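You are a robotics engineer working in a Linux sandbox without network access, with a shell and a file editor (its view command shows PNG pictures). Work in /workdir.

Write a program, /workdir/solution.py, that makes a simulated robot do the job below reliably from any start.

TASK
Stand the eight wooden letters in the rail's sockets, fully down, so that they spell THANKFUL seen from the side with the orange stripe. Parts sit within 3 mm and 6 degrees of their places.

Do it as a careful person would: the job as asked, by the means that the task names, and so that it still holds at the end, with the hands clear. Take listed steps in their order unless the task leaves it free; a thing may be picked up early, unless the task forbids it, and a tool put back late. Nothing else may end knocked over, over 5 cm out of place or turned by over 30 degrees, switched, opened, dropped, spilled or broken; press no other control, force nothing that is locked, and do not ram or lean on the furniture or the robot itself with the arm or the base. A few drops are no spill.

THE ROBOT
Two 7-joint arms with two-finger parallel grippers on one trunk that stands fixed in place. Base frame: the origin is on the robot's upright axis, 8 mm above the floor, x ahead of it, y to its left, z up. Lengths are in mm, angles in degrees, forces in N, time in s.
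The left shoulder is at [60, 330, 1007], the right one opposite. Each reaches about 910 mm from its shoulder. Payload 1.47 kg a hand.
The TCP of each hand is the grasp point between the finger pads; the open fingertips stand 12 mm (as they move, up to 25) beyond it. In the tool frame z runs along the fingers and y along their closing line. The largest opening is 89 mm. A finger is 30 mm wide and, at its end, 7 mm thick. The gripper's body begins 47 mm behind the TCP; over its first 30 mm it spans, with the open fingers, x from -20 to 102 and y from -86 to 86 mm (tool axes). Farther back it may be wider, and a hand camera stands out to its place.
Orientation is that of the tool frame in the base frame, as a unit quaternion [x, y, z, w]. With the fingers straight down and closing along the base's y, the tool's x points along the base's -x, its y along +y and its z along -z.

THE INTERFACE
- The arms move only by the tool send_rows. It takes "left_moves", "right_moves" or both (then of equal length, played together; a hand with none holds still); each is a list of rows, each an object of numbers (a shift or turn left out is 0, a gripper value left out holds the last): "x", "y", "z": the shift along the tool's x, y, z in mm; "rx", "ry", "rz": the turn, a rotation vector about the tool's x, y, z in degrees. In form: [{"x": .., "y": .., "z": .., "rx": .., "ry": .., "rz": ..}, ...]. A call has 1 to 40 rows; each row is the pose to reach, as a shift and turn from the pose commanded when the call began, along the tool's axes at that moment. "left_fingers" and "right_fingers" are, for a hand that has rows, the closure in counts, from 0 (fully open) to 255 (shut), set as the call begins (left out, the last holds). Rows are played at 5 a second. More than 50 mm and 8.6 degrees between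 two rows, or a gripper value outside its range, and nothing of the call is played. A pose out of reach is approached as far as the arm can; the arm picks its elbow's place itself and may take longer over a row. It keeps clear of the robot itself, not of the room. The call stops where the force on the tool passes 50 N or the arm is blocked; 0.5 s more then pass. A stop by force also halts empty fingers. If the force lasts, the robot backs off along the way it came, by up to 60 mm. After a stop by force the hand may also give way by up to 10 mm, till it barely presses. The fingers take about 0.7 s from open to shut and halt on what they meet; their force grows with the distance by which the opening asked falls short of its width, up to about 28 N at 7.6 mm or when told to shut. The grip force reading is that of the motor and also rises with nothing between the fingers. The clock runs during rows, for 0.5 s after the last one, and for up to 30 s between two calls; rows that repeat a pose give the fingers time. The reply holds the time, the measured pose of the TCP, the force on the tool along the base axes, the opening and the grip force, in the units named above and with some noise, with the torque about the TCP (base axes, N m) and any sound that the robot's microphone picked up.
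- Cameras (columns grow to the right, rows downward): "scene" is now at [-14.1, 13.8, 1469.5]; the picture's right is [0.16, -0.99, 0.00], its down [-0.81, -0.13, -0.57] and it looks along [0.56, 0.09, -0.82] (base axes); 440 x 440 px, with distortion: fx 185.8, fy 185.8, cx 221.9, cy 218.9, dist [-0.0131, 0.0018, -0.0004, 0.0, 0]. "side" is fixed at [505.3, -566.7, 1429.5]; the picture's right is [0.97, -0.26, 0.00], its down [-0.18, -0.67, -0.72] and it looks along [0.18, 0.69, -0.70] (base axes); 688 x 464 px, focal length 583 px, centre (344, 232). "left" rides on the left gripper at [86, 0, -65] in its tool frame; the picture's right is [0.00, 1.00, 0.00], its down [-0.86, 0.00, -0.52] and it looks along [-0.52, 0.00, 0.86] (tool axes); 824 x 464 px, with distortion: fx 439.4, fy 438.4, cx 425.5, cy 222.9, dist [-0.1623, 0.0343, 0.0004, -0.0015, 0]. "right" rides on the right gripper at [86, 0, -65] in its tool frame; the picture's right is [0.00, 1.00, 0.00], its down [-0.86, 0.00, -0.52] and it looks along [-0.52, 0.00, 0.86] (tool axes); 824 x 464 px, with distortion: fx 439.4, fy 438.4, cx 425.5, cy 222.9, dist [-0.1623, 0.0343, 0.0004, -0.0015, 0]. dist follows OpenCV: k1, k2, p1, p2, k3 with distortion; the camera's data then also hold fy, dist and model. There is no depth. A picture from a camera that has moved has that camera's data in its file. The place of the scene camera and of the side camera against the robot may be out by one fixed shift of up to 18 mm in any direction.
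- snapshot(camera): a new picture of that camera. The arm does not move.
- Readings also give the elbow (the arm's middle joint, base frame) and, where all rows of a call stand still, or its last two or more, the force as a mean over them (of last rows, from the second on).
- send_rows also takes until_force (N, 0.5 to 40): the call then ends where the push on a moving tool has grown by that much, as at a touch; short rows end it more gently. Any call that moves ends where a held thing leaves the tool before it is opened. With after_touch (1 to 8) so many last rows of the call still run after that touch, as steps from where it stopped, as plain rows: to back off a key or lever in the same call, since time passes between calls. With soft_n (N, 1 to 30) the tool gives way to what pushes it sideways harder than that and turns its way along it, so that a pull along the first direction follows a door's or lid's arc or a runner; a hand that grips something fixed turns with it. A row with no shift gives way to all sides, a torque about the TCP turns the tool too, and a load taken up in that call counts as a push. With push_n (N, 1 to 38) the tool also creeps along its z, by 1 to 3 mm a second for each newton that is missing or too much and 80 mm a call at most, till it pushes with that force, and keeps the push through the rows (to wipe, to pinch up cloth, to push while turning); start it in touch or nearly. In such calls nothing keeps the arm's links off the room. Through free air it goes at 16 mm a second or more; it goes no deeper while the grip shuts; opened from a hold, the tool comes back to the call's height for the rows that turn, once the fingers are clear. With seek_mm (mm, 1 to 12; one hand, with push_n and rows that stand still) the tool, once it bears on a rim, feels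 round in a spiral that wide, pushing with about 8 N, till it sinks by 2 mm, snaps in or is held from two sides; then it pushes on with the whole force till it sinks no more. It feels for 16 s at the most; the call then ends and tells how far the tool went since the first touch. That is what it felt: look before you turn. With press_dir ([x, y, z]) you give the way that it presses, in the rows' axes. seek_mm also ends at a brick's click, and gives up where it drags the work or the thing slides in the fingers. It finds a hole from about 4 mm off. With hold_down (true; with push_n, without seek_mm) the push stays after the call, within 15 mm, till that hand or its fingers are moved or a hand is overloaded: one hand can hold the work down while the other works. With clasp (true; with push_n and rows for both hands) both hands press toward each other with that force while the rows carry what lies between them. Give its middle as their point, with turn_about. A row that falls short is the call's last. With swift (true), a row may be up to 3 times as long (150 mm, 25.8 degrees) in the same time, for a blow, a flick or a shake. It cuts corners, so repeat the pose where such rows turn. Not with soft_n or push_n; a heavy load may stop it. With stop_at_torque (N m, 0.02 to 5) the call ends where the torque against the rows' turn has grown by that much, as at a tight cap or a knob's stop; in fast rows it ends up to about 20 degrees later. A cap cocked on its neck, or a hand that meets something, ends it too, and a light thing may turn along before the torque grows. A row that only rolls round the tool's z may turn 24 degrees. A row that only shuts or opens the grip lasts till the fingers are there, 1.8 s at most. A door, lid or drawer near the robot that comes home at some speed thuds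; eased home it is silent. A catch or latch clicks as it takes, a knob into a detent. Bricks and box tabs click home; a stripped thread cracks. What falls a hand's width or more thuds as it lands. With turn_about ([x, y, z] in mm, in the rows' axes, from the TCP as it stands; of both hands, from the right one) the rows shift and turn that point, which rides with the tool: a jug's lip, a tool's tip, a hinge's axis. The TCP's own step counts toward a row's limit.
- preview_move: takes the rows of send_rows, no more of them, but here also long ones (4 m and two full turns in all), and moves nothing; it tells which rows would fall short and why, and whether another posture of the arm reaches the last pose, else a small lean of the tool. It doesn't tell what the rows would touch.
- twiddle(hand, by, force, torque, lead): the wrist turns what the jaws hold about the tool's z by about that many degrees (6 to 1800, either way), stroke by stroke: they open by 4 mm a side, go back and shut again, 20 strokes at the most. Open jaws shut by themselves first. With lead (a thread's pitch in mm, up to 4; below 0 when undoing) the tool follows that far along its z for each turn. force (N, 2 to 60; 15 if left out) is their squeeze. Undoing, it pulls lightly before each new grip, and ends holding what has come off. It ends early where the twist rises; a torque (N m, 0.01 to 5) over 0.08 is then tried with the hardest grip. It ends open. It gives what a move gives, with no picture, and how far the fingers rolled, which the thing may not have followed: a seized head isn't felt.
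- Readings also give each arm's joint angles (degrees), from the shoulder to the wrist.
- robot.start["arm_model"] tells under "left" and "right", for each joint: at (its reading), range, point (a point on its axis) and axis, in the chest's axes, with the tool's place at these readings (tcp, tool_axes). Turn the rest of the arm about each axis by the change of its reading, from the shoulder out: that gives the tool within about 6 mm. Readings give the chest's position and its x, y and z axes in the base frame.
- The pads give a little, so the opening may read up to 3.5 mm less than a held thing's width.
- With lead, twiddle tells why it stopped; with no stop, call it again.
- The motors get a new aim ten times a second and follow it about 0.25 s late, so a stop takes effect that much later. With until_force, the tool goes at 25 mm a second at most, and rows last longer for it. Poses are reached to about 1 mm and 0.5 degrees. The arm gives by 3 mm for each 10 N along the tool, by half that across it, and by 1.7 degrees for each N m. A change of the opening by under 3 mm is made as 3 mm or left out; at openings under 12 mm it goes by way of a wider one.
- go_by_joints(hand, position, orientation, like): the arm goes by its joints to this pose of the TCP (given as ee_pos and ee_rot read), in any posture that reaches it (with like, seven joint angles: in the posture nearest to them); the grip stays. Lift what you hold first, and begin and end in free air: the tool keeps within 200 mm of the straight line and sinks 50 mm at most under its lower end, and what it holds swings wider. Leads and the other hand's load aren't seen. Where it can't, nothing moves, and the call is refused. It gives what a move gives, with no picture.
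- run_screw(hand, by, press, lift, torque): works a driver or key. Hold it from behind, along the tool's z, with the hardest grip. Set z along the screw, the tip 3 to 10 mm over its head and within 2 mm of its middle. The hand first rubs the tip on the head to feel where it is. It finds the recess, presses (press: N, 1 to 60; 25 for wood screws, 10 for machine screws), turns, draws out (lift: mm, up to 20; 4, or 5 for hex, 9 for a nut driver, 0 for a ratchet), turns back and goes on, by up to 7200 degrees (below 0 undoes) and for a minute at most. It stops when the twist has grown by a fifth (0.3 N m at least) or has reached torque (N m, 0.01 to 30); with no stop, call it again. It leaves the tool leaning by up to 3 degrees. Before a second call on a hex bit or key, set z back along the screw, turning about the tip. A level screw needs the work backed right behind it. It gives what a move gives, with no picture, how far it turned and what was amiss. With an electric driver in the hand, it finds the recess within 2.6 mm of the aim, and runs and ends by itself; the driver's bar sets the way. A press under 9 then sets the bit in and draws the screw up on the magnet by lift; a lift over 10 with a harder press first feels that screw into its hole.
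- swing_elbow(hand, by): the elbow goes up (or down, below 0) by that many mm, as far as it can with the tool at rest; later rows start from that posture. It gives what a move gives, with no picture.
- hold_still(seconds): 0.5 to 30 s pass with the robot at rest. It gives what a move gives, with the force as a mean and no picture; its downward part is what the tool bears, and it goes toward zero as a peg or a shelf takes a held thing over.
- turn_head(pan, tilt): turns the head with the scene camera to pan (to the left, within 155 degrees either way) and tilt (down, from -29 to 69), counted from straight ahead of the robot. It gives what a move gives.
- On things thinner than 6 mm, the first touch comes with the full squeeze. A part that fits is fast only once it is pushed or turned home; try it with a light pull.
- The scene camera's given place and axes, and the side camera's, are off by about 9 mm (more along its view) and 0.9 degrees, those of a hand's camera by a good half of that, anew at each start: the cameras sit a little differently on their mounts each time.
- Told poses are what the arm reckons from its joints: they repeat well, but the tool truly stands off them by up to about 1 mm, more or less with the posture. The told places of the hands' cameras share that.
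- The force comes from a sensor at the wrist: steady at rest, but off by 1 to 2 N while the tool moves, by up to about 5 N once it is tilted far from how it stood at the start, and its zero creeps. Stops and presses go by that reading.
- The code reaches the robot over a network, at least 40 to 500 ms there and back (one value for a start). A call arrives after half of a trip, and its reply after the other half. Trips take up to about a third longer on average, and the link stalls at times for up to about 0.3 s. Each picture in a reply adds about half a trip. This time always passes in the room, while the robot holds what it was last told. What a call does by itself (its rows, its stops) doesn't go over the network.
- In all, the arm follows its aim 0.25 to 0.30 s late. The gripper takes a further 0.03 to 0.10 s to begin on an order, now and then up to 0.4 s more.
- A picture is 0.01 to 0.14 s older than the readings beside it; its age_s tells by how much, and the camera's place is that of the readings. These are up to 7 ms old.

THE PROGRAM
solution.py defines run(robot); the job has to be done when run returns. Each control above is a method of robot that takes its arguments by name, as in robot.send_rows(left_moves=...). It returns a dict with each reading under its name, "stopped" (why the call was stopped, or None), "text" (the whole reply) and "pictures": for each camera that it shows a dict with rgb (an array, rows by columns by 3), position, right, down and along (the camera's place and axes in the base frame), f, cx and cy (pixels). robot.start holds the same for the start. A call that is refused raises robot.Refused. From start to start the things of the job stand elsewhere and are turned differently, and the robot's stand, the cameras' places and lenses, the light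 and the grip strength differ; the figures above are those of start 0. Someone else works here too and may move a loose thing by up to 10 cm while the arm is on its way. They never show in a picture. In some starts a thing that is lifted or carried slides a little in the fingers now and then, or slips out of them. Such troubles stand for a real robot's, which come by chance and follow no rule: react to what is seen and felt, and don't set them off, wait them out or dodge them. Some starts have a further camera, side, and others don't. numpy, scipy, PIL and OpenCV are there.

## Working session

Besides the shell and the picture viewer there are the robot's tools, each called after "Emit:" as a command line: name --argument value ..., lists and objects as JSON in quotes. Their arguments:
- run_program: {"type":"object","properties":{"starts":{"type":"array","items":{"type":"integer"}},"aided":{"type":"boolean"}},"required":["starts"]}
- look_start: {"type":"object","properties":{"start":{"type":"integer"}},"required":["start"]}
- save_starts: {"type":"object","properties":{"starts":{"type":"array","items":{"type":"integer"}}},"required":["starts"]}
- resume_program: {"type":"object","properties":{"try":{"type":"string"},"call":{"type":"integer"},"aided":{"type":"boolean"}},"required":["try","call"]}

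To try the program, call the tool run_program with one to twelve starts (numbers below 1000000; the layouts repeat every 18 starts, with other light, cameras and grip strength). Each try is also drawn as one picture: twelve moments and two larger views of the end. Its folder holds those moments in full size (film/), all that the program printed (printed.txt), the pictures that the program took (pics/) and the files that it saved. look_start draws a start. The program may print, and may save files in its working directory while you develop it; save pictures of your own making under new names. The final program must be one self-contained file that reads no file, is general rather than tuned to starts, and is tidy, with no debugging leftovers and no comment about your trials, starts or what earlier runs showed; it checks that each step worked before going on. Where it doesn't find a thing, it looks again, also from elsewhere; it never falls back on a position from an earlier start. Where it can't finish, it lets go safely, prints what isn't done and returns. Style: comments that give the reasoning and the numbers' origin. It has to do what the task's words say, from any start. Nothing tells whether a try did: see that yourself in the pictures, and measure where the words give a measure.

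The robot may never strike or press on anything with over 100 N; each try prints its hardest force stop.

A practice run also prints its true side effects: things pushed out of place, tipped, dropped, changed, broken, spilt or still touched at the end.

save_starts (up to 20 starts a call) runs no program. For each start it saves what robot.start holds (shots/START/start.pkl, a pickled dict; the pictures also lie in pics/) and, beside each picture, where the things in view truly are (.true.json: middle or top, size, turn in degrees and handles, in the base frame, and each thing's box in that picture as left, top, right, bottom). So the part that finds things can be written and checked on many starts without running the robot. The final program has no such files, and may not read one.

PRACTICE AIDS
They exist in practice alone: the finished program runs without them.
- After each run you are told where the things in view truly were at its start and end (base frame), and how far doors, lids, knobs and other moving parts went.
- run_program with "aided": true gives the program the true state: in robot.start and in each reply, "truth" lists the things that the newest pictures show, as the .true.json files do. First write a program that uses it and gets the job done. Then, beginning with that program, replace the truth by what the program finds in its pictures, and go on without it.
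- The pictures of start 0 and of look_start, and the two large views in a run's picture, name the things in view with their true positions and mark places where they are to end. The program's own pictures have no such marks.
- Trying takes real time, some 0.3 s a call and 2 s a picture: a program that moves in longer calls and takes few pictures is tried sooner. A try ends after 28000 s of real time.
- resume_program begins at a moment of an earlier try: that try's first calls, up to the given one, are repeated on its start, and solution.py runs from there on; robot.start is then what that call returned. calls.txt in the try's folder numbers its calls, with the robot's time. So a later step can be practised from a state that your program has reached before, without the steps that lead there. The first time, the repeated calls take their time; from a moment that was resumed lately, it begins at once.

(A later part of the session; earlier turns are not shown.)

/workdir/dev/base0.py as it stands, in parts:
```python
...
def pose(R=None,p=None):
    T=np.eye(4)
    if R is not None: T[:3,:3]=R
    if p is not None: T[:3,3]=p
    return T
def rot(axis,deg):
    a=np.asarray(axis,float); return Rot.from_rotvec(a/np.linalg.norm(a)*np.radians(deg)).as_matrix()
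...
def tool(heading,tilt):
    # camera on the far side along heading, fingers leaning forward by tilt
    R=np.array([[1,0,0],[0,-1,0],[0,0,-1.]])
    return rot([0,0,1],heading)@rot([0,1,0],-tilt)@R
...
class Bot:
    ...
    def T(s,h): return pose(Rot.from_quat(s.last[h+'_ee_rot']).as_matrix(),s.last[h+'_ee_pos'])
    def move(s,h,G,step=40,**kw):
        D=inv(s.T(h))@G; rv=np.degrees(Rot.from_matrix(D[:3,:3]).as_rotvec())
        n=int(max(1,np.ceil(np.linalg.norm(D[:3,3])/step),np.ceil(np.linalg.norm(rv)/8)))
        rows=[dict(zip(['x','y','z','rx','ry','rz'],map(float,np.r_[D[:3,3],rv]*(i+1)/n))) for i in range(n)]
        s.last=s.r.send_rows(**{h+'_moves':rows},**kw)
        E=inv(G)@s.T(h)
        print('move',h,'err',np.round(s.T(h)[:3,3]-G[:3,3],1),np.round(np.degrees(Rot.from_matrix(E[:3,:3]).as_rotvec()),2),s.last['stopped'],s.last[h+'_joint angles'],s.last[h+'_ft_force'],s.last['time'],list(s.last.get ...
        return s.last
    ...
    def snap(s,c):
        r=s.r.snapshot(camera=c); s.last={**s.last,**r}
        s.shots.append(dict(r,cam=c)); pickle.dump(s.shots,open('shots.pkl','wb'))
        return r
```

View /workdir/v/a.png

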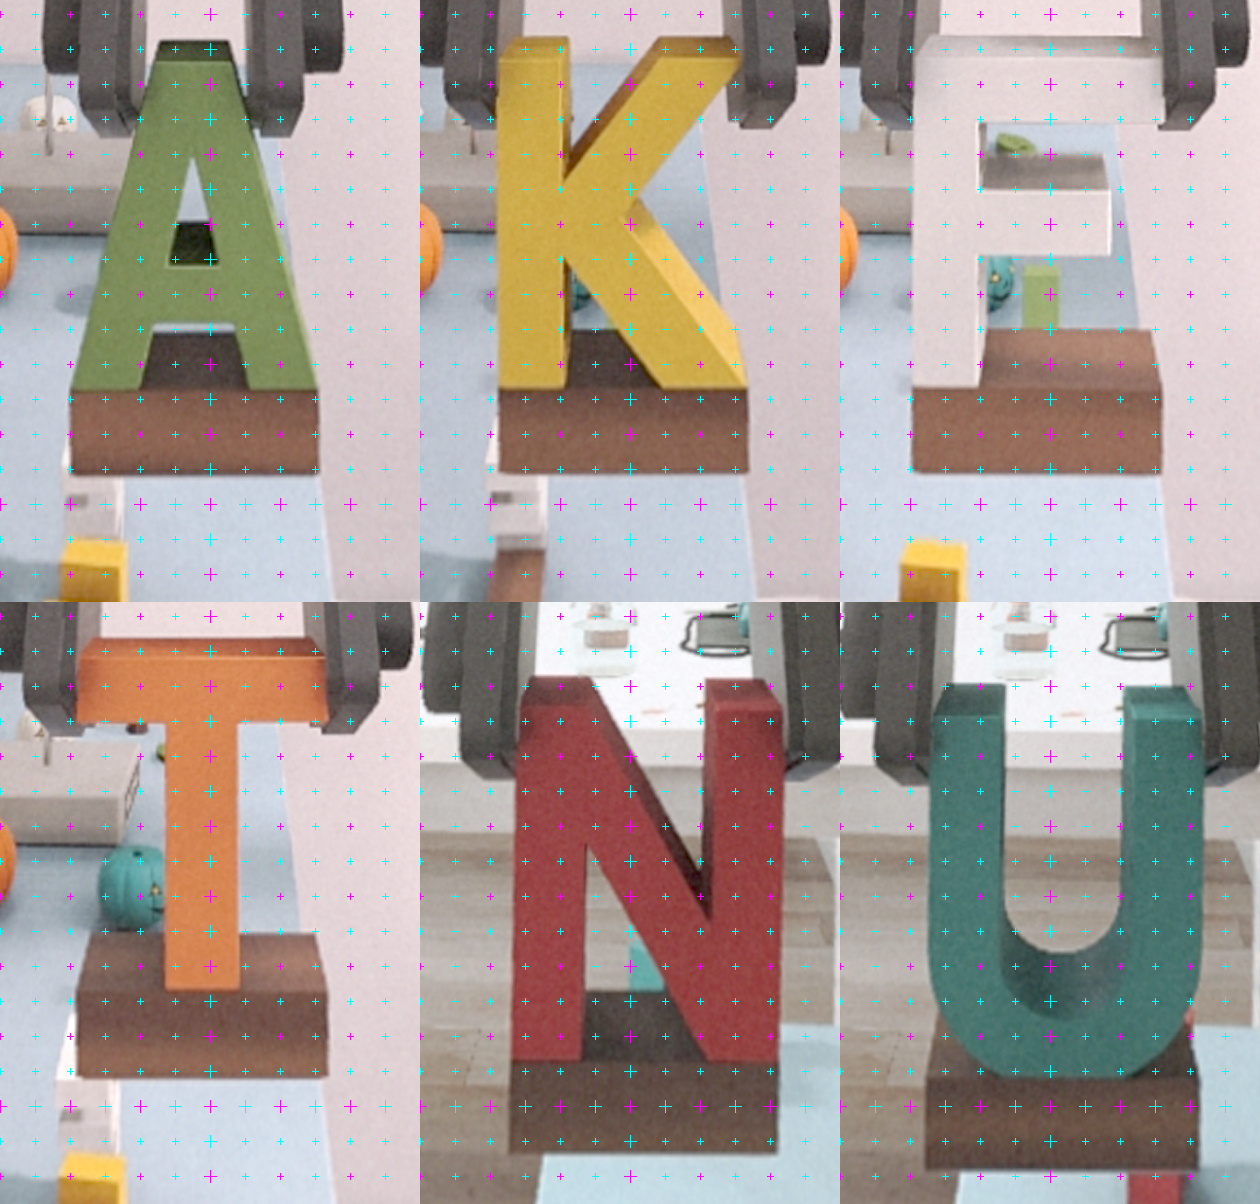

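```bash
cd /workdir && cat dev/base0.py > solution.py; cat >> solution.py <<'E'
def reach(h,T):
    d=T[:3,3]-247*T[:3,2]-[60,330 if h=='left' else -330,1007]; a=d@T[:3,2]; r=np.linalg.norm(d-a*T[:3,2])
    return np.hypot(a,r-76)
def view(h,tg,hd,tilt,dist):
    while True:
        R=tool(hd,tilt); T=pose(R,tg-R@(np.array([86,0,-65])+dist*np.array([-.517,0,.856])))
        if reach(h,T)<625 or tilt>70: return T
        tilt+=3
def run(robot):
    b=Bot(robot); tr=robot.start['truth']
    pickle.dump(tr,open('truth.pkl','wb'))
    def home(h,G):
        b.last=robot.go_by_joints(hand=h,position=list(G[:3,3]),orientation=list(Rot.from_matrix(G[:3,:3]).as_quat()),like=[10,-10,0,130,0,30,0])
        print(b.last[h+'_joint angles'],b.last['time'])
    home('left',pose(tool(0,40),[480,280,1060]));home('right',pose(tool(0,40),[480,-280,1060]))
    b.snap('left');b.snap('right')
    r=tr[0]; hd=(r['yaw']+180)%180-90; F=pose(rot([0,0,1],hd),[*r['centre'][:2],735])
    b.move('right',pose(tool(0,20),[400,-450,1030]))
    for h,sg in(('left',1),('right',-1)):
        for u,v,a,t,d in((230,60,0,33,300),(150,50,45,25,260),(30,60,-55,42,270),(130,70,-10,62,300)):
            b.move(h,view(h,(F@[-v,sg*u,0,1])[:3],hd+sg*a,t,d));b.snap(h)
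        b.move(h,pose(tool(0,20),[400,sg*450,1030]))
    if abs(r['centre'][0]-782)<1:
        h='left';b.move(h,pose(tool(0,25),[700,50,900]));T0=b.T(h);acc=np.zeros(3)
        for d in [(0,0,0),(0,0,0),(.5,0,0),(.5,0,0),(.5,0,0),(-.5,0,0),(-.5,0,0),(0,.5,0),(0,.5,0),(0,.5,0),(0,-.5,0),(0,-.5,0),(0,-.5,0),(0,0,-10),(0,0,-10),(0,0,0),(0,0,-5),(0,0,10),(0,20,0),(0,0,-5),(0,-20,0),(0,0,-5),(20,0,0),(-20,0,0)]:
            acc+=d; v=T0[:3,:3].T@d
            b.last=robot.send_rows(left_moves=[dict(x=v[0],y=v[1],z=v[2])]);print(d,(b.T(h)[:3,3]-T0[:3,3]-acc).round(2),b.last['left_ee_rot'],b.last['time'])
E
```

```text
(no output)
```

Emit:
run_program --starts '[18,1,2,3,22,5,6,7,8,9,10,11]' --aided true

```text
start 18: the program ran to its end; ended at 75 s after 48 calls; force stops 0; side effects: none; picture: runs/005_start18/film.png
truly, at the start (base frame, mm): letter rail middle [782.0, 63.0, 741.0], turned -76.0 degrees; wooden letter middle [710.0, -249.0, 758.0], turned -153.0 degrees; wooden letter middle [675.0, 170.0, 736.0], turned -76.0 degrees; wooden letter middle [695.0, -150.0, 758.0], turned 132.0 degrees; wooden letter middle [610.0, 241.0, 758.0], turned 10.0 degrees; wooden letter middle [652.0, 72.0, 758.0], turned -55.0 degrees; wooden letter middle [727.0, -63.0, 758.0], turned -18.0 degrees; wooden letter middle [682.0, 302.0, 758.0], turned 175.0 degrees; wooden letter middle [671.0, 13.0, 736.0], turned -88.0 degrees; small wooden pumpkin middle [734.0, -342.0, 742.0], turned -115.0 degrees
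truly, at the end (base frame, mm): letter rail middle [782.0, 63.0, 741.0], turned -76.0 degrees; wooden letter middle [710.0, -249.0, 758.0], turned -153.0 degrees; wooden letter middle [675.0, 170.0, 736.0], turned -76.0 degrees; wooden letter middle [695.0, -150.0, 758.0], turned 132.0 degrees; wooden letter middle [610.0, 241.0, 758.0], turned 10.0 degrees; wooden letter middle [652.0, 72.0, 758.0], turned -55.0 degrees; wooden letter middle [727.0, -63.0, 758.0], turned -18.0 degrees; wooden letter middle [682.0, 302.0, 758.0], turned 175.0 degrees; wooden letter middle [671.0, 13.0, 736.0], turned -88.0 degrees; thread spool middle [807.0, 310.0, 750.0], turned 10.0 degrees; leaflet middle [934.0, 71.0, 855.0], turned -80.0 degrees; thread spool middle [854.0, 327.0, 750.0], turned 10.0 degrees; thread spool middle [905.0, 328.0, 750.0], turned 10.0 degrees; thread spool middle [953.0, 345.0, 750.0], turned 10.0 degrees; thread spool middle [902.0, -203.0, 750.0], turned 10.0 degrees
rr [0.7 1.  0.3] [-0.3  -0.25  0.08] None [54.3, 23.1, -15.3, 146.8, 46.8, -49.9, -4.2] [-0.4, 0.4, 0.6] 24.4 []
move left err [-1.8 -2.1 -1. ] [-0.45  0.28 -0.08] None [72.3, -45.1, -57.6, 120.7, 134.4, -69.7, -152.6] [-0.1, 0.3, 0.2] 27.7 []
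move right err [-1.2 -1.3  0.6] [-0.02  0.01  0.22] None [25.7, 26.1, -14.9, 102.2, 18.7, 20.3, -15.3] [-0.1, 0.1, -0.2] 31.5 []
move right err [0.1 0.5 0.1] [ 0.13  0.02 -0.08] None [46.6, 53.2, -37.5, 64.9, 10.6, 53.9, 51.5] [0.1, 0.4, 0.0] 34.2 []
move right err [ 0.   1.5 -1.5] [-0.02 -0.03  0.11] None [-6.8, 39.9, 31.1, 91.6, 29.0, 30.3, -77.7] [-0.2, -0.5, 0.0] 38.9 []
move right err [ 0.7 -1.4  1.1] [ 0.23 -0.36 -0.05] None [-43.4, 71.9, 82.7, 133.5, 31.6, -58.7, -85.8] [-0.2, 0.4, 0.0] 42.3 []
move right err [-1.8  1.  -1.5] [-0.09  0.51 -0.13] None [-97.4, 58.4, 124.6, 123.3, 122.2, -80.7, -140.9] [0.0, -0.1, 0.1] 45.8 []
move left err [-51.6  68.8  22. ] [-0.24 -0.76 -0.52] None [175.4, -71.1, -92.5, 61.4, 87.6, -83.5, -122.2] [0.1, 0.4, 0.0] 49.2 []
(0, 0, 0) [-0.1  0.   0.3] [0.978, 0.003, 0.211, 0.002] 50.3
(0, 0, 0) [-0.1  0.   0.2] [0.978, 0.003, 0.21, 0.002] 51.3
(0.5, 0, 0) [-0.6  0.   0.2] [0.978, 0.003, 0.21, 0.002] 52.4
(0.5, 0, 0) [-0.1  0.4  0.8] [0.978, 0.003, 0.21, 0.002] 53.4
(0.5, 0, 0) [-0.3  1.4  0.6] [0.978, 0.003, 0.21, 0.002] 54.6
(-0.5, 0, 0) [-0.3  0.6  0.6] [0.978, 0.003, 0.21, 0.002] 55.6
(-0.5, 0, 0) [0.1 0.5 0.7] [0.978, 0.003, 0.211, 0.002] 56.7
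(0, 0.5, 0) [0.1 0.  0.6] [0.978, 0.003, 0.211, 0.002] 57.7
(0, 0.5, 0) [-0.2  0.8  0.4] [0.978, 0.003, 0.21, 0.002] 58.8
(0, 0.5, 0) [-0.3  0.1  0.5] [0.978, 0.003, 0.21, 0.002] 59.8
(0, -0.5, 0) [-0.3  0.6  0.5] [0.978, 0.003, 0.21, 0.002] 60.8
(0, -0.5, 0) [-0.2  0.1  0.3] [0.978, 0.003, 0.21, 0.002] 61.9
(0, -0.5, 0) [-0.2  0.6  0.3] [0.978, 0.003, 0.211, 0.002] 62.9
(0, 0, -10) [-0.1  0.3  0.5] [0.978, 0.003, 0.211, 0.002] 63.9
(0, 0, -10) [-0.2 -0.2  0.6] [0.978, 0.003, 0.211, 0.002] 65.0
(0, 0, 0) [-0.1  0.   0.3] [0.978, 0.003, 0.21, 0.002] 66.0
(0, 0, -5) [-0.3  0.2  0.6] [0.978, 0.003, 0.21, 0.002] 67.1
(0, 0, 10) [0.1 0.4 1.1] [0.978, 0.003, 0.21, 0.002] 68.2
(0, 20, 0) [-0.4  0.4  0.9] [0.978, 0.003, 0.21, 0.002] 69.3
(0, 0, -5) [-0.4  0.3  0.5] [0.978, 0.003, 0.21, 0.002] 70.5
(0, -20, 0) [-0.4  0.1  0.7] [0.978, 0.003, 0.21, 0.002] 71.7
(0, 0, -5) [-0.5  0.1  0.8] [0.978, 0.003, 0.21, 0.002] 72.7
(20, 0, 0) [-13.3   0.2   0.6] [0.978, 0.003, 0.21, 0.002] 73.7
(-20, 0, 0) [-13.    1.2   0.6] [0.977, 0.004, 0.211, 0.002] 74.9

start 1: the program ran to its end; ended at 38 s after 23 calls; force stops 0; side effects: none; picture: runs/005_start1/film.png
truly, at the start (base frame, mm): letter rail middle [694.0, -117.0, 755.0], turned -96.0 degrees; wooden letter middle [617.0, -128.0, 771.0], turned -54.0 degrees; wooden letter middle [613.0, -17.0, 750.0], turned -89.0 degrees; wooden letter middle [558.0, -275.0, 771.0], turned -27.0 degrees; wooden letter middle [631.0, 110.0, 771.0], turned 75.0 degrees; wooden letter middle [573.0, 116.0, 771.0], turned -66.0 degrees; wooden letter middle [637.0, -466.0, 771.0], turned 166.0 degrees; wooden letter middle [604.0, 52.0, 771.0], turned 96.0 degrees; wooden letter middle [591.0, -217.0, 750.0],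 turned -111.0 degrees; small wooden pumpkin middle [587.0, -521.0, 757.0], turned -128.0 degrees; thread spool middle [805.0, 98.0, 764.0], turned -3.0 degrees; large wooden pumpkin middle [686.0, -535.0, 765.0], turned -38.0 degrees
truly, at the end (base frame, mm): letter rail middle [694.0, -117.0, 755.0], turned -96.0 degrees; wooden letter middle [617.0, -128.0, 771.0], turned -54.0 degrees; wooden letter middle [613.0, -17.0, 750.0], turned -89.0 degrees; wooden letter middle [558.0, -275.0, 771.0], turned -27.0 degrees; wooden letter middle [631.0, 110.0, 771.0], turned 75.0 degrees; wooden letter middle [573.0, 116.0, 771.0], turned -66.0 degrees; wooden letter middle [637.0, -466.0, 771.0], turned 166.0 degrees; wooden letter middle [604.0, 52.0, 771.0], turned 96.0 degrees; wooden letter middle [591.0, -217.0, 750.0], turned -111.0 degrees; small wooden pumpkin middle [587.0, -521.0, 757.0], turned -128.0 degrees; rinse jar middle [542.0, 702.0, 810.0], turned -3.0 degrees; wooden leaf middle [646.0, 588.0, 769.0], turned 27.0 degrees; large wooden pumpkin middle [686.0, -535.0, 765.0], turned -38.0 degrees; wooden leaf middle [710.0, 570.0, 769.0], turned 107.0 degrees; concrete plinth middle [660.0, -674.0, 826.0], turned -93.0 degrees; wooden leaf middle [698.0, 640.0, 769.0], turned -23.0 degrees
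[9.8, -37.6, -1.7, 151.6, -14.1, 26.9, 18.4] 4.0
[10.5, -37.5, -2.4, 151.4, -15.1, 27.1, 18.9] 8.0
move right err [-0.3  0.2  0. ] [ 0.54 -0.08  0.21] None [7.5, -42.6, -25.5, 145.6, -14.0, 55.2, -8.7] [0.1, 0.3, 0.1] 10.1 []
move left err [ 1.3 -0.1  1.2] [ 0.17  0.02 -0.21] None [7.2, 9.6, 13.4, 123.5, -33.9, 17.7, 43.8] [-0.1, -0.2, 0.5] 12.2 []
move left err [-0.7  0.5  0.4] [ 0.04 -0.12 -0.13] None [28.7, 35.6, 8.3, 82.6, -33.9, 59.6, 91.3] [0.5, 0.1, -0.5] 14.2 []
move left err [-0.7  0.2 -0.3] [-0.01  0.14  0.21] None [-28.0, 43.9, 59.6, 114.6, -41.0, 9.7, -10.3] [-0.2, 0.6, 0.0] 17.7 []
move left err [ 0.1 -0.5 -0.9] [-0.23 -0.23 -0.2 ] None [41.9, 21.7, 4.6, 148.5, 33.9, -54.3, -7.5] [-0.7, 0.3, 0.0] 20.9 []
move left err [ 0.6 -0.6  1.2] [-0.09  0.15 -0.13] None [-42.1, -39.6, 14.9, 145.2, 22.9, 57.3, -38.7] [0.0, 0.1, -0.3] 24.9 []
move right err [ 0.7 -1.2  0.3] [-0.32  0.06  0.24] None [8.4, -6.0, -10.5, 143.6, -19.9, 10.0, 22.5] [0.1, -0.6, 0.3] 26.8 []
move right err [-0.4  1.2 -0.6] [ 0.27  0.23 -0.07] None [14.1, 15.6, 1.9, 113.3, -33.9, 45.6, 89.7] [0.1, -0.1, 0.0] 28.9 []
move right err [0.2 0.5 1.8] [ 0.08  0.01 -0.09] None [-69.3, 34.8, 76.8, 137.4, -15.7, 5.1, -37.9] [-0.1, 0.4, -0.2] 32.3 []
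move right err [-1.3 -1.3 -1.6] [ 0.21 -0.18  0.12] None [-39.2, 28.3, 62.5, 168.7, 25.8, -73.4, -23.9] [-0.2, 0.1, -0.4] 34.5 []
move right err [0.  1.4 0.9] [0.09 0.17 0.13] None [16.2, -46.1, -31.6, 145.3, -22.0, 57.0, -1.9] [-0.3, 0.1, -0.1] 37.5 []

start 2: the program ran to its end; ended at 40 s after 23 calls; force stops 0; side effects: none; picture: runs/005_start2/film.png
truly, at the start (base frame, mm): letter rail middle [664.0, -309.0, 751.0], turned -103.0 degrees; wooden letter middle [487.0, -274.0, 770.0], turned 89.0 degrees; wooden letter middle [563.0, -100.0, 745.0], turned -97.0 degrees; wooden letter middle [480.0, -436.0, 770.0], turned 10.0 degrees; wooden letter middle [629.0, 18.0, 770.0], turned 72.0 degrees; wooden letter middle [622.0, -190.0, 770.0], turned -141.0 degrees; wooden letter middle [531.0, -488.0, 770.0], turned 60.0 degrees; wooden letter middle [524.0, -360.0, 770.0], turned -31.0 degrees; wooden letter middle [573.0, -270.0, 745.0], turned -75.0 degrees; small wooden pumpkin middle [472.0, -602.0, 752.0], turned -139.0 degrees
truly, at the end (base frame, mm): letter rail middle [664.0, -309.0, 751.0], turned -103.0 degrees; wooden letter middle [487.0, -274.0, 770.0], turned 89.0 degrees; wooden letter middle [563.0, -100.0, 745.0], turned -97.0 degrees; wooden letter middle [480.0, -436.0, 770.0], turned 10.0 degrees; wooden letter middle [629.0, 18.0, 770.0], turned 72.0 degrees; wooden letter middle [622.0, -190.0, 770.0], turned -141.0 degrees; wooden letter middle [531.0, -488.0, 770.0], turned 60.0 degrees; wooden letter middle [524.0, -360.0, 770.0], turned -31.0 degrees; wooden letter middle [573.0, -270.0, 745.0], turned -75.0 degrees; small wooden pumpkin middle [472.0, -602.0, 752.0], turned -139.0 degrees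; large wooden pumpkin middle [567.0, -636.0, 757.0], turned -49.0 degrees; thread spool middle [683.0, -546.0, 762.0], turned -14.0 degrees; concrete plinth middle [513.0, -767.0, 818.0], turned -104.0 degrees; thread spool middle [733.0, -550.0, 762.0], turned -14.0 degrees; wooden leaf middle [753.0, 472.0, 763.0], turned 16.0 degrees
[10.4, -37.6, -2.4, 151.6, -14.4, 27.0, 18.5] 3.8
[10.3, -37.5, -2.4, 151.5, -14.7, 26.9, 18.9] 7.7
move right err [-0.1 -0.5  0.4] [-0.09 -0.3  -0.13] None [7.0, -42.4, -24.9, 145.5, -14.3, 55.2, -8.6] [0.0, -0.1, -0.6] 9.7 []
move left err [ 0.5 -0.5  0.8] [0.24 0.19 0.13] None [17.0, 26.7, 23.6, 99.8, -46.6, 31.9, 57.8] [-0.4, -0.3, 0.0] 12.4 []
move left err [4.7 9.2 5.3] [-1.89 -2.14  1.2 ] None [67.1, 85.1, 1.5, 24.3, -70.9, 90.7, 110.2] [-0.7, -0.4, 0.1] 15.7 []
move left err [-1.  -1.2  0.6] [-0.14  0.19  0.11] None [0.8, 56.9, 54.7, 87.8, -49.4, 20.3, -1.2] [-0.3, 0.3, -0.3] 19.9 []
move left err [0.3 1.1 0. ] [ 0.25 -0.18  0.14] None [110.8, 54.1, -67.5, 131.0, -4.1, -26.4, 59.7] [-0.6, -0.2, -0.1] 23.2 []
move left err [ 1.4 -0.9  0.5] [ 0.02 -0.08 -0.11] None [77.5, -49.7, -57.8, 120.6, 129.4, -74.1, -147.8] [-0.2, -0.1, -0.1] 29.1 []
move right err [ 0.4  0.  -0.5] [ 0.16 -0.15 -0.14] None [15.1, -12.6, -39.2, 148.1, -5.2, 9.6, -7.9] [0.0, 0.1, -0.3] 30.6 []
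move right err [ 0.5 -0.   1. ] [-0.13  0.15  0.25] None [2.1, 5.9, -7.3, 127.1, -33.8, 36.2, 79.0] [-0.2, -0.3, -0.2] 32.6 []
move right err [-0.1 -0.1 -0.1] [-0.07  0.14 -0.1 ] None [2.7, 0.7, -17.4, 137.4, 68.7, 37.3, -112.4] [-0.3, -0.8, -0.3] 36.1 []
move right err [-0.2 -0.7 -0.6] [ 0.27 -0.1   0.1 ] None [-8.4, -23.9, -8.7, 167.1, 155.9, 26.1, -167.5] [-0.1, -0.3, -0.6] 38.4 []
move right err [-0.4  0.9  1.1] [ 0.02  0.39 -0.11] None [68.0, -39.5, -58.2, 119.2, 139.8, -66.1, -158.4] [-0.1, -0.1, -0.6] 40.3 []

start 3: the program ran to its end; ended at 37 s after 23 calls; force stops 0; side effects: none; picture: runs/005_start3/film.png
truly, at the start (base frame, mm): letter rail middle [721.0, -63.0, 758.0], turned -97.0 degrees; wooden letter middle [597.0, -201.0, 777.0], turned 43.0 degrees; wooden letter middle [608.0, 66.0, 753.0], turned -83.0 degrees; wooden letter middle [677.0, -349.0, 777.0], turned -126.0 degrees; wooden letter middle [602.0, 152.0, 777.0], turned 95.0 degrees; wooden letter middle [631.0, -31.0, 777.0], turned -23.0 degrees; wooden letter middle [564.0, -298.0, 777.0], turned -160.0 degrees; wooden letter middle [576.0, 228.0, 777.0], turned 100.0 degrees; wooden letter middle [602.0, -119.0, 753.0], turned -97.0 degrees; thread spool middle [804.0, 179.0, 769.0], turned -3.0 degrees; small wooden pumpkin middle [587.0, -440.0, 759.0], turned -128.0 degrees
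truly, at the end (base frame, mm): letter rail middle [721.0, -63.0, 758.0], turned -97.0 degrees; wooden letter middle [597.0, -201.0, 777.0], turned 43.0 degrees; wooden letter middle [608.0, 66.0, 753.0], turned -83.0 degrees; wooden letter middle [677.0, -349.0, 777.0], turned -126.0 degrees; wooden letter middle [602.0, 152.0, 777.0], turned 95.0 degrees; wooden letter middle [631.0, -31.0, 777.0], turned -23.0 degrees; wooden letter middle [564.0, -298.0, 777.0], turned -160.0 degrees; wooden letter middle [576.0, 228.0, 777.0], turned 100.0 degrees; wooden letter middle [602.0, -119.0, 753.0], turned -97.0 degrees; small wooden pumpkin middle [587.0, -440.0, 759.0], turned -128.0 degrees; large wooden pumpkin middle [686.0, -454.0, 766.0], turned -38.0 degrees; concrete plinth middle [660.0, -593.0, 835.0], turned -93.0 degrees; wooden leaf middle [643.0, 669.0, 771.0], turned 27.0 degrees; leaf topper middle [574.0, -716.0, 748.0], turned -63.0 degrees; rinse jar middle [539.0, 783.0, 812.0], turned -3.0 degrees; wooden leaf middle [708.0, 651.0, 771.0], turned 107.0 degrees
[9.4, -37.4, -1.4, 151.5, -13.4, 26.8, 18.0] 4.2
[10.7, -37.6, -2.8, 151.6, -15.2, 26.7, 19.1] 7.9
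move right err [-0.3 -0.2  0.4] [ 0.15  0.04 -0.21] None [7.5, -42.9, -25.4, 145.7, -14.5, 55.2, -8.5] [0.6, 0.5, -0.7] 10.0 []
move left err [ 1.   0.2 -0.3] [ 0.16 -0.2  -0.02] None [9.2, 11.2, 5.0, 122.6, -19.3, 14.3, 24.2] [-0.1, -0.7, -0.1] 12.0 []
move left err [-1.   0.3  0.8] [-0.09  0.13 -0.04] None [32.6, 33.9, -4.9, 86.1, -25.7, 52.6, 81.3] [-0.1, -0.4, -0.2] 14.1 []
move left err [ 0.4 -0.2  0.3] [-0.1   0.16 -0.  ] None [-35.0, 45.2, 62.2, 114.0, -26.8, 13.2, -29.4] [0.5, -0.2, -0.1] 17.8 []
move left err [-0.3 -0.6 -0.2] [-0.08 -0.01  0.14] None [2.9, 23.9, 31.7, 150.8, 22.7, -57.9, -16.7] [0.1, -1.0, -0.2] 20.8 []
move left err [ 0.1  0.6 -0.3] [ 0.13  0.04 -0.09] None [14.8, -45.2, -30.8, 145.4, -21.0, 56.6, -2.9] [0.3, -0.1, -0.2] 24.4 []
move right err [ 0.4  0.3 -0.6] [ 0.08 -0.32  0.19] None [8.6, -1.0, -3.9, 137.1, -28.3, 13.3, 37.7] [0.2, 0.8, -0.2] 26.5 []
move right err [-0.8  0.1 -0.2] [ 0.04  0.05 -0.12] None [20.8, 23.1, 0.3, 101.9, -31.3, 51.6, 92.1] [0.5, 0.1, 0.5] 28.6 []
move right err [ 1.  -0.4  0.5] [-0.14 -0.08  0.2 ] None [-52.7, 36.0, 65.7, 129.1, -34.5, 3.9, -14.9] [0.0, 0.3, -0.7] 32.2 []
move right err [-0.2 -0.9 -0.2] [ 0.4   0.17 -0.11] None [-1.3, 20.9, 36.7, 159.8, 35.6, -66.2, -13.3] [0.8, 1.1, -0.5] 34.6 []
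move right err [-1.2  1.3  0. ] [-0.13 -0.19  0.09] None [-7.8, -39.6, -12.9, 146.2, -2.3, 53.8, -18.0] [0.4, 0.8, -0.2] 37.1 []

start 22: the program ran to its end; ended at 37 s after 23 calls; force stops 0; side effects: none; picture: runs/005_start22/film.png
truly, at the start (base frame, mm): letter rail middle [665.0, -11.0, 741.0], turned -93.0 degrees; wooden letter middle [647.0, -300.0, 757.0], turned 61.0 degrees; wooden letter middle [543.0, 8.0, 736.0], turned -118.0 degrees; wooden letter middle [522.0, -300.0, 757.0], turned 89.0 degrees; wooden letter middle [559.0, 193.0, 757.0], turned 74.0 degrees; wooden letter middle [552.0, -113.0, 757.0], turned 83.0 degrees; wooden letter middle [557.0, -180.0, 757.0], turned 91.0 degrees; wooden letter middle [538.0, 260.0, 757.0], turned -126.0 degrees; wooden letter middle [574.0, -59.0, 736.0], turned -92.0 degrees; small wooden pumpkin middle [560.0, -392.0, 745.0], turned -127.0 degrees; large wooden pumpkin middle [660.0, -406.0, 751.0], turned -37.0 degrees
truly, at the end (base frame, mm): letter rail middle [665.0, -11.0, 741.0], turned -93.0 degrees; wooden letter middle [647.0, -300.0, 757.0], turned 61.0 degrees; wooden letter middle [543.0, 8.0, 736.0], turned -118.0 degrees; wooden letter middle [522.0, -300.0, 757.0], turned 89.0 degrees; wooden letter middle [559.0, 193.0, 757.0], turned 74.0 degrees; wooden letter middle [552.0, -113.0, 757.0], turned 83.0 degrees; wooden letter middle [557.0, -180.0, 757.0], turned 91.0 degrees; wooden letter middle [538.0, 260.0, 757.0], turned -126.0 degrees; wooden letter middle [574.0, -59.0, 736.0], turned -92.0 degrees; small wooden pumpkin middle [560.0, -392.0, 745.0], turned -127.0 degrees; concrete plinth middle [635.0, -545.0, 816.0], turned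 -92.0 degrees; large wooden pumpkin middle [660.0, -406.0, 751.0], turned -37.0 degrees; leaf topper middle [551.0, -669.0, 731.0], turned -62.0 degrees; wooden leaf middle [606.0, 717.0, 755.0], turned 28.0 degrees
[9.4, -37.6, -1.4, 151.6, -13.1, 26.8, 17.8] 4.0
[9.8, -37.5, -1.9, 151.5, -14.0, 26.9, 18.0] 8.0
move right err [ 0.6  1.1 -1. ] [0.23 0.15 0.04] None [6.5, -42.4, -24.5, 146.0, -13.6, 54.5, -8.9] [0.0, -0.1, 0.3] 10.7 []
move left err [0.6 0.3 0.7] [0.02 0.13 0.12] None [5.0, -2.9, 5.5, 139.9, -21.3, 10.8, 27.4] [0.2, 0.1, 0.3] 12.3 []
move left err [-0.5  0.3 -0.7] [-0.02 -0.15  0.01] None [17.2, 20.4, 11.5, 106.4, -36.4, 50.4, 92.6] [0.3, 0.2, 0.2] 14.3 []
move left err [-0.2 -0.4  1.1] [ 0.37 -0.17  0.16] None [-52.3, 38.6, 70.9, 131.4, -38.8, 6.3, -16.2] [0.0, -0.2, 0.0] 17.6 []
move left err [ 0.2  1.  -0.7] [-0.28  0.07  0.1 ] None [-6.4, 20.7, 44.0, 164.3, 28.4, -67.6, -14.3] [-0.1, 0.7, 0.1] 19.8 []
move left err [-0.7 -1.1 -0.7] [-0.17 -0.3  -0.38] None [16.8, -46.1, -32.1, 145.2, -22.4, 57.5, -1.3] [0.1, -0.1, 0.2] 22.4 []
move right err [-0.1  0.  -0.7] [-0.   -0.33 -0.25] None [4.6, -7.3, 5.6, 143.7, -29.7, 13.3, 40.3] [-0.2, 0.3, 0.2] 24.5 []
move right err [-0.2 -1.4  0.6] [ 0.02 -0.12  0.25] None [12.9, 18.6, 15.8, 108.5, -37.3, 53.2, 98.7] [0.1, 0.4, 0.0] 27.3 []
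move right err [ 0.3 -0.2 -0.3] [-0.24  0.16  0.04] None [-53.4, 33.7, 68.9, 134.7, -47.5, 1.2, -1.8] [0.2, -0.1, 0.6] 30.8 []
move right err [ 0.6 -1.1  0.7] [ 0.27  0.02 -0.33] None [6.0, 19.3, 39.7, 163.9, 41.3, -68.9, -11.3] [0.5, 0.1, 0.4] 33.1 []
move right err [-2.5  2.3 -2.1] [-0.27  0.04  0.19] None [-14.2, -39.3, -7.4, 146.9, 2.5, 53.3, -21.7] [-0.1, 0.3, 0.0] 36.5 []

start 5: the program ran to its end; ended at 43 s after 23 calls; force stops 0; side effects: none; picture: runs/005_start5/film.png
truly, at the start (base frame, mm): letter rail middle [737.0, -136.0, 746.0], turned 84.0 degrees; wooden letter middle [569.0, -213.0, 765.0], turned -154.0 degrees; wooden letter middle [661.0, -2.0, 741.0], turned -118.0 degrees; wooden letter middle [602.0, -274.0, 765.0], turned 117.0 degrees; wooden letter middle [683.0, 72.0, 765.0], turned -128.0 degrees; wooden letter middle [592.0, 140.0, 765.0], turned 18.0 degrees; wooden letter middle [594.0, -364.0, 765.0], turned -69.0 degrees; wooden letter middle [716.0, 168.0, 765.0], turned -125.0 degrees; wooden letter middle [646.0, -150.0, 741.0], turned -105.0 degrees; small wooden pumpkin middle [576.0, -466.0, 748.0], turned -132.0 degrees; large wooden pumpkin middle [674.0, -488.0, 754.0], turned -42.0 degrees
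truly, at the end (base frame, mm): letter rail middle [737.0, -136.0, 746.0], turned 84.0 degrees; wooden letter middle [569.0, -213.0, 765.0], turned -154.0 degrees; wooden letter middle [661.0, -2.0, 741.0], turned -118.0 degrees; wooden letter middle [602.0, -274.0, 765.0], turned 117.0 degrees; wooden letter middle [683.0, 72.0, 765.0], turned -128.0 degrees; wooden letter middle [592.0, 140.0, 765.0], turned 18.0 degrees; wooden letter middle [594.0, -364.0, 765.0], turned -69.0 degrees; wooden letter middle [716.0, 168.0, 765.0], turned -125.0 degrees; wooden letter middle [646.0, -150.0, 741.0], turned -105.0 degrees; small wooden pumpkin middle [576.0, -466.0, 748.0], turned -132.0 degrees; large wooden pumpkin middle [674.0, -488.0, 754.0], turned -42.0 degrees; concrete plinth middle [636.0, -625.0, 822.0], turned -97.0 degrees; leaf topper middle [541.0, -741.0, 735.0], turned -67.0 degrees
[9.8, -37.5, -1.8, 151.6, -14.3, 26.8, 18.4] 4.0
[10.6, -37.5, -2.6, 151.4, -14.7, 27.2, 18.5] 8.0
move right err [-0.4  0.2 -0.7] [0.34 0.04 0.06] None [7.1, -42.7, -25.2, 145.9, -14.1, 54.8, -8.7] [0.0, -0.2, -0.2] 10.6 []
move left err [-0.5 -1.2 -0.1] [-0.03 -0.41 -0.03] None [9.4, 17.5, 12.5, 112.9, -32.8, 21.1, 42.0] [-0.2, -0.1, -0.1] 12.9 []
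move left err [0.3 0.3 0.5] [-0.39  0.08 -0.22] None [32.4, 46.1, 3.4, 65.3, -29.6, 63.9, 86.0] [-0.1, 0.2, -0.3] 15.4 []
move left err [0.  0.2 1.2] [-0.1  -0.18 -0.06] None [-20.2, 48.6, 55.9, 102.9, -35.4, 14.7, -16.2] [-0.2, -0.2, -0.5] 19.3 []
move left err [-0.1 -0.7 -2.2] [0.04 0.28 0.15] None [51.3, 26.6, -8.3, 139.9, 30.8, -48.5, -4.4] [-0.3, -0.2, -0.5] 22.7 []
move left err [0.5 1.1 1.2] [ 0.11 -0.3   0.02] None [70.1, -40.5, -59.1, 118.6, 138.4, -67.6, -157.2] [-0.1, 0.0, -0.1] 27.6 []
move right err [ 0.4  0.5 -0.1] [ 0.17 -0.21  0.14] None [16.0, 1.7, -18.8, 135.5, -7.2, 10.2, 10.3] [-0.1, 0.0, 0.2] 29.8 []
move right err [ 0.5 -0.4  0.6] [-0.38  0.27  0.05] None [30.7, 23.2, -20.2, 104.7, -21.6, 44.1, 78.3] [0.0, -0.2, 0.0] 32.3 []
move right err [ 0.5 -0.8 -0.4] [ 0.05  0.23 -0.27] None [-61.9, 36.6, 69.8, 128.8, -6.7, 8.8, -48.1] [0.1, -0.1, 0.2] 36.2 []
move right err [-1.2 -0.3  0. ] [-0.05  0.17  0.09] None [-45.9, 32.4, 63.4, 162.2, 22.2, -68.5, -30.9] [-0.2, 0.1, 0.3] 38.8 []
move right err [-0.2  0.9 -0.6] [0.23 0.15 0.04] None [19.3, -47.4, -34.0, 145.2, -24.7, 57.9, 0.2] [0.1, 0.2, 0.1] 42.4 []

start 6: the program ran to its end; ended at 41 s after 23 calls; force stops 0; side effects: none; picture: runs/005_start6/film.png
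truly, at the start (base frame, mm): letter rail middle [747.0, 73.0, 747.0], turned -78.0 degrees; wooden letter middle [579.0, -38.0, 766.0], turned 58.0 degrees; wooden letter middle [595.0, 168.0, 742.0], turned -52.0 degrees; wooden letter middle [678.0, -12.0, 766.0], turned 67.0 degrees; wooden letter middle [565.0, 234.0, 766.0], turned -17.0 degrees; wooden letter middle [570.0, 30.0, 766.0], turned 134.0 degrees; wooden letter middle [688.0, -217.0, 766.0], turned 71.0 degrees; wooden letter middle [593.0, 364.0, 766.0], turned -174.0 degrees; wooden letter middle [638.0, 82.0, 742.0], turned -112.0 degrees; small wooden pumpkin middle [687.0, -286.0, 750.0], turned -116.0 degrees; large wooden pumpkin middle [788.0, -280.0, 755.0], turned -26.0 degrees
truly, at the end (base frame, mm): letter rail middle [747.0, 73.0, 747.0], turned -78.0 degrees; wooden letter middle [579.0, -38.0, 766.0], turned 58.0 degrees; wooden letter middle [595.0, 168.0, 742.0], turned -52.0 degrees; wooden letter middle [678.0, -12.0, 766.0], turned 67.0 degrees; wooden letter middle [565.0, 234.0, 766.0], turned -17.0 degrees; wooden letter middle [570.0, 30.0, 766.0], turned 134.0 degrees; wooden letter middle [688.0, -217.0, 766.0], turned 71.0 degrees; wooden letter middle [593.0, 364.0, 766.0], turned -174.0 degrees; wooden letter middle [638.0, 82.0, 742.0], turned -112.0 degrees; small wooden pumpkin middle [687.0, -286.0, 750.0], turned -116.0 degrees
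[9.3, -37.5, -1.4, 151.6, -13.1, 26.8, 17.5] 4.0
[9.8, -37.4, -1.8, 151.4, -13.9, 27.1, 18.3] 8.2
move right err [-0.7 -0.7 -0.3] [0.23 0.17 0.04] None [6.4, -42.6, -24.8, 145.9, -13.6, 54.7, -9.2] [-0.3, 0.2, -0.3] 10.4 []
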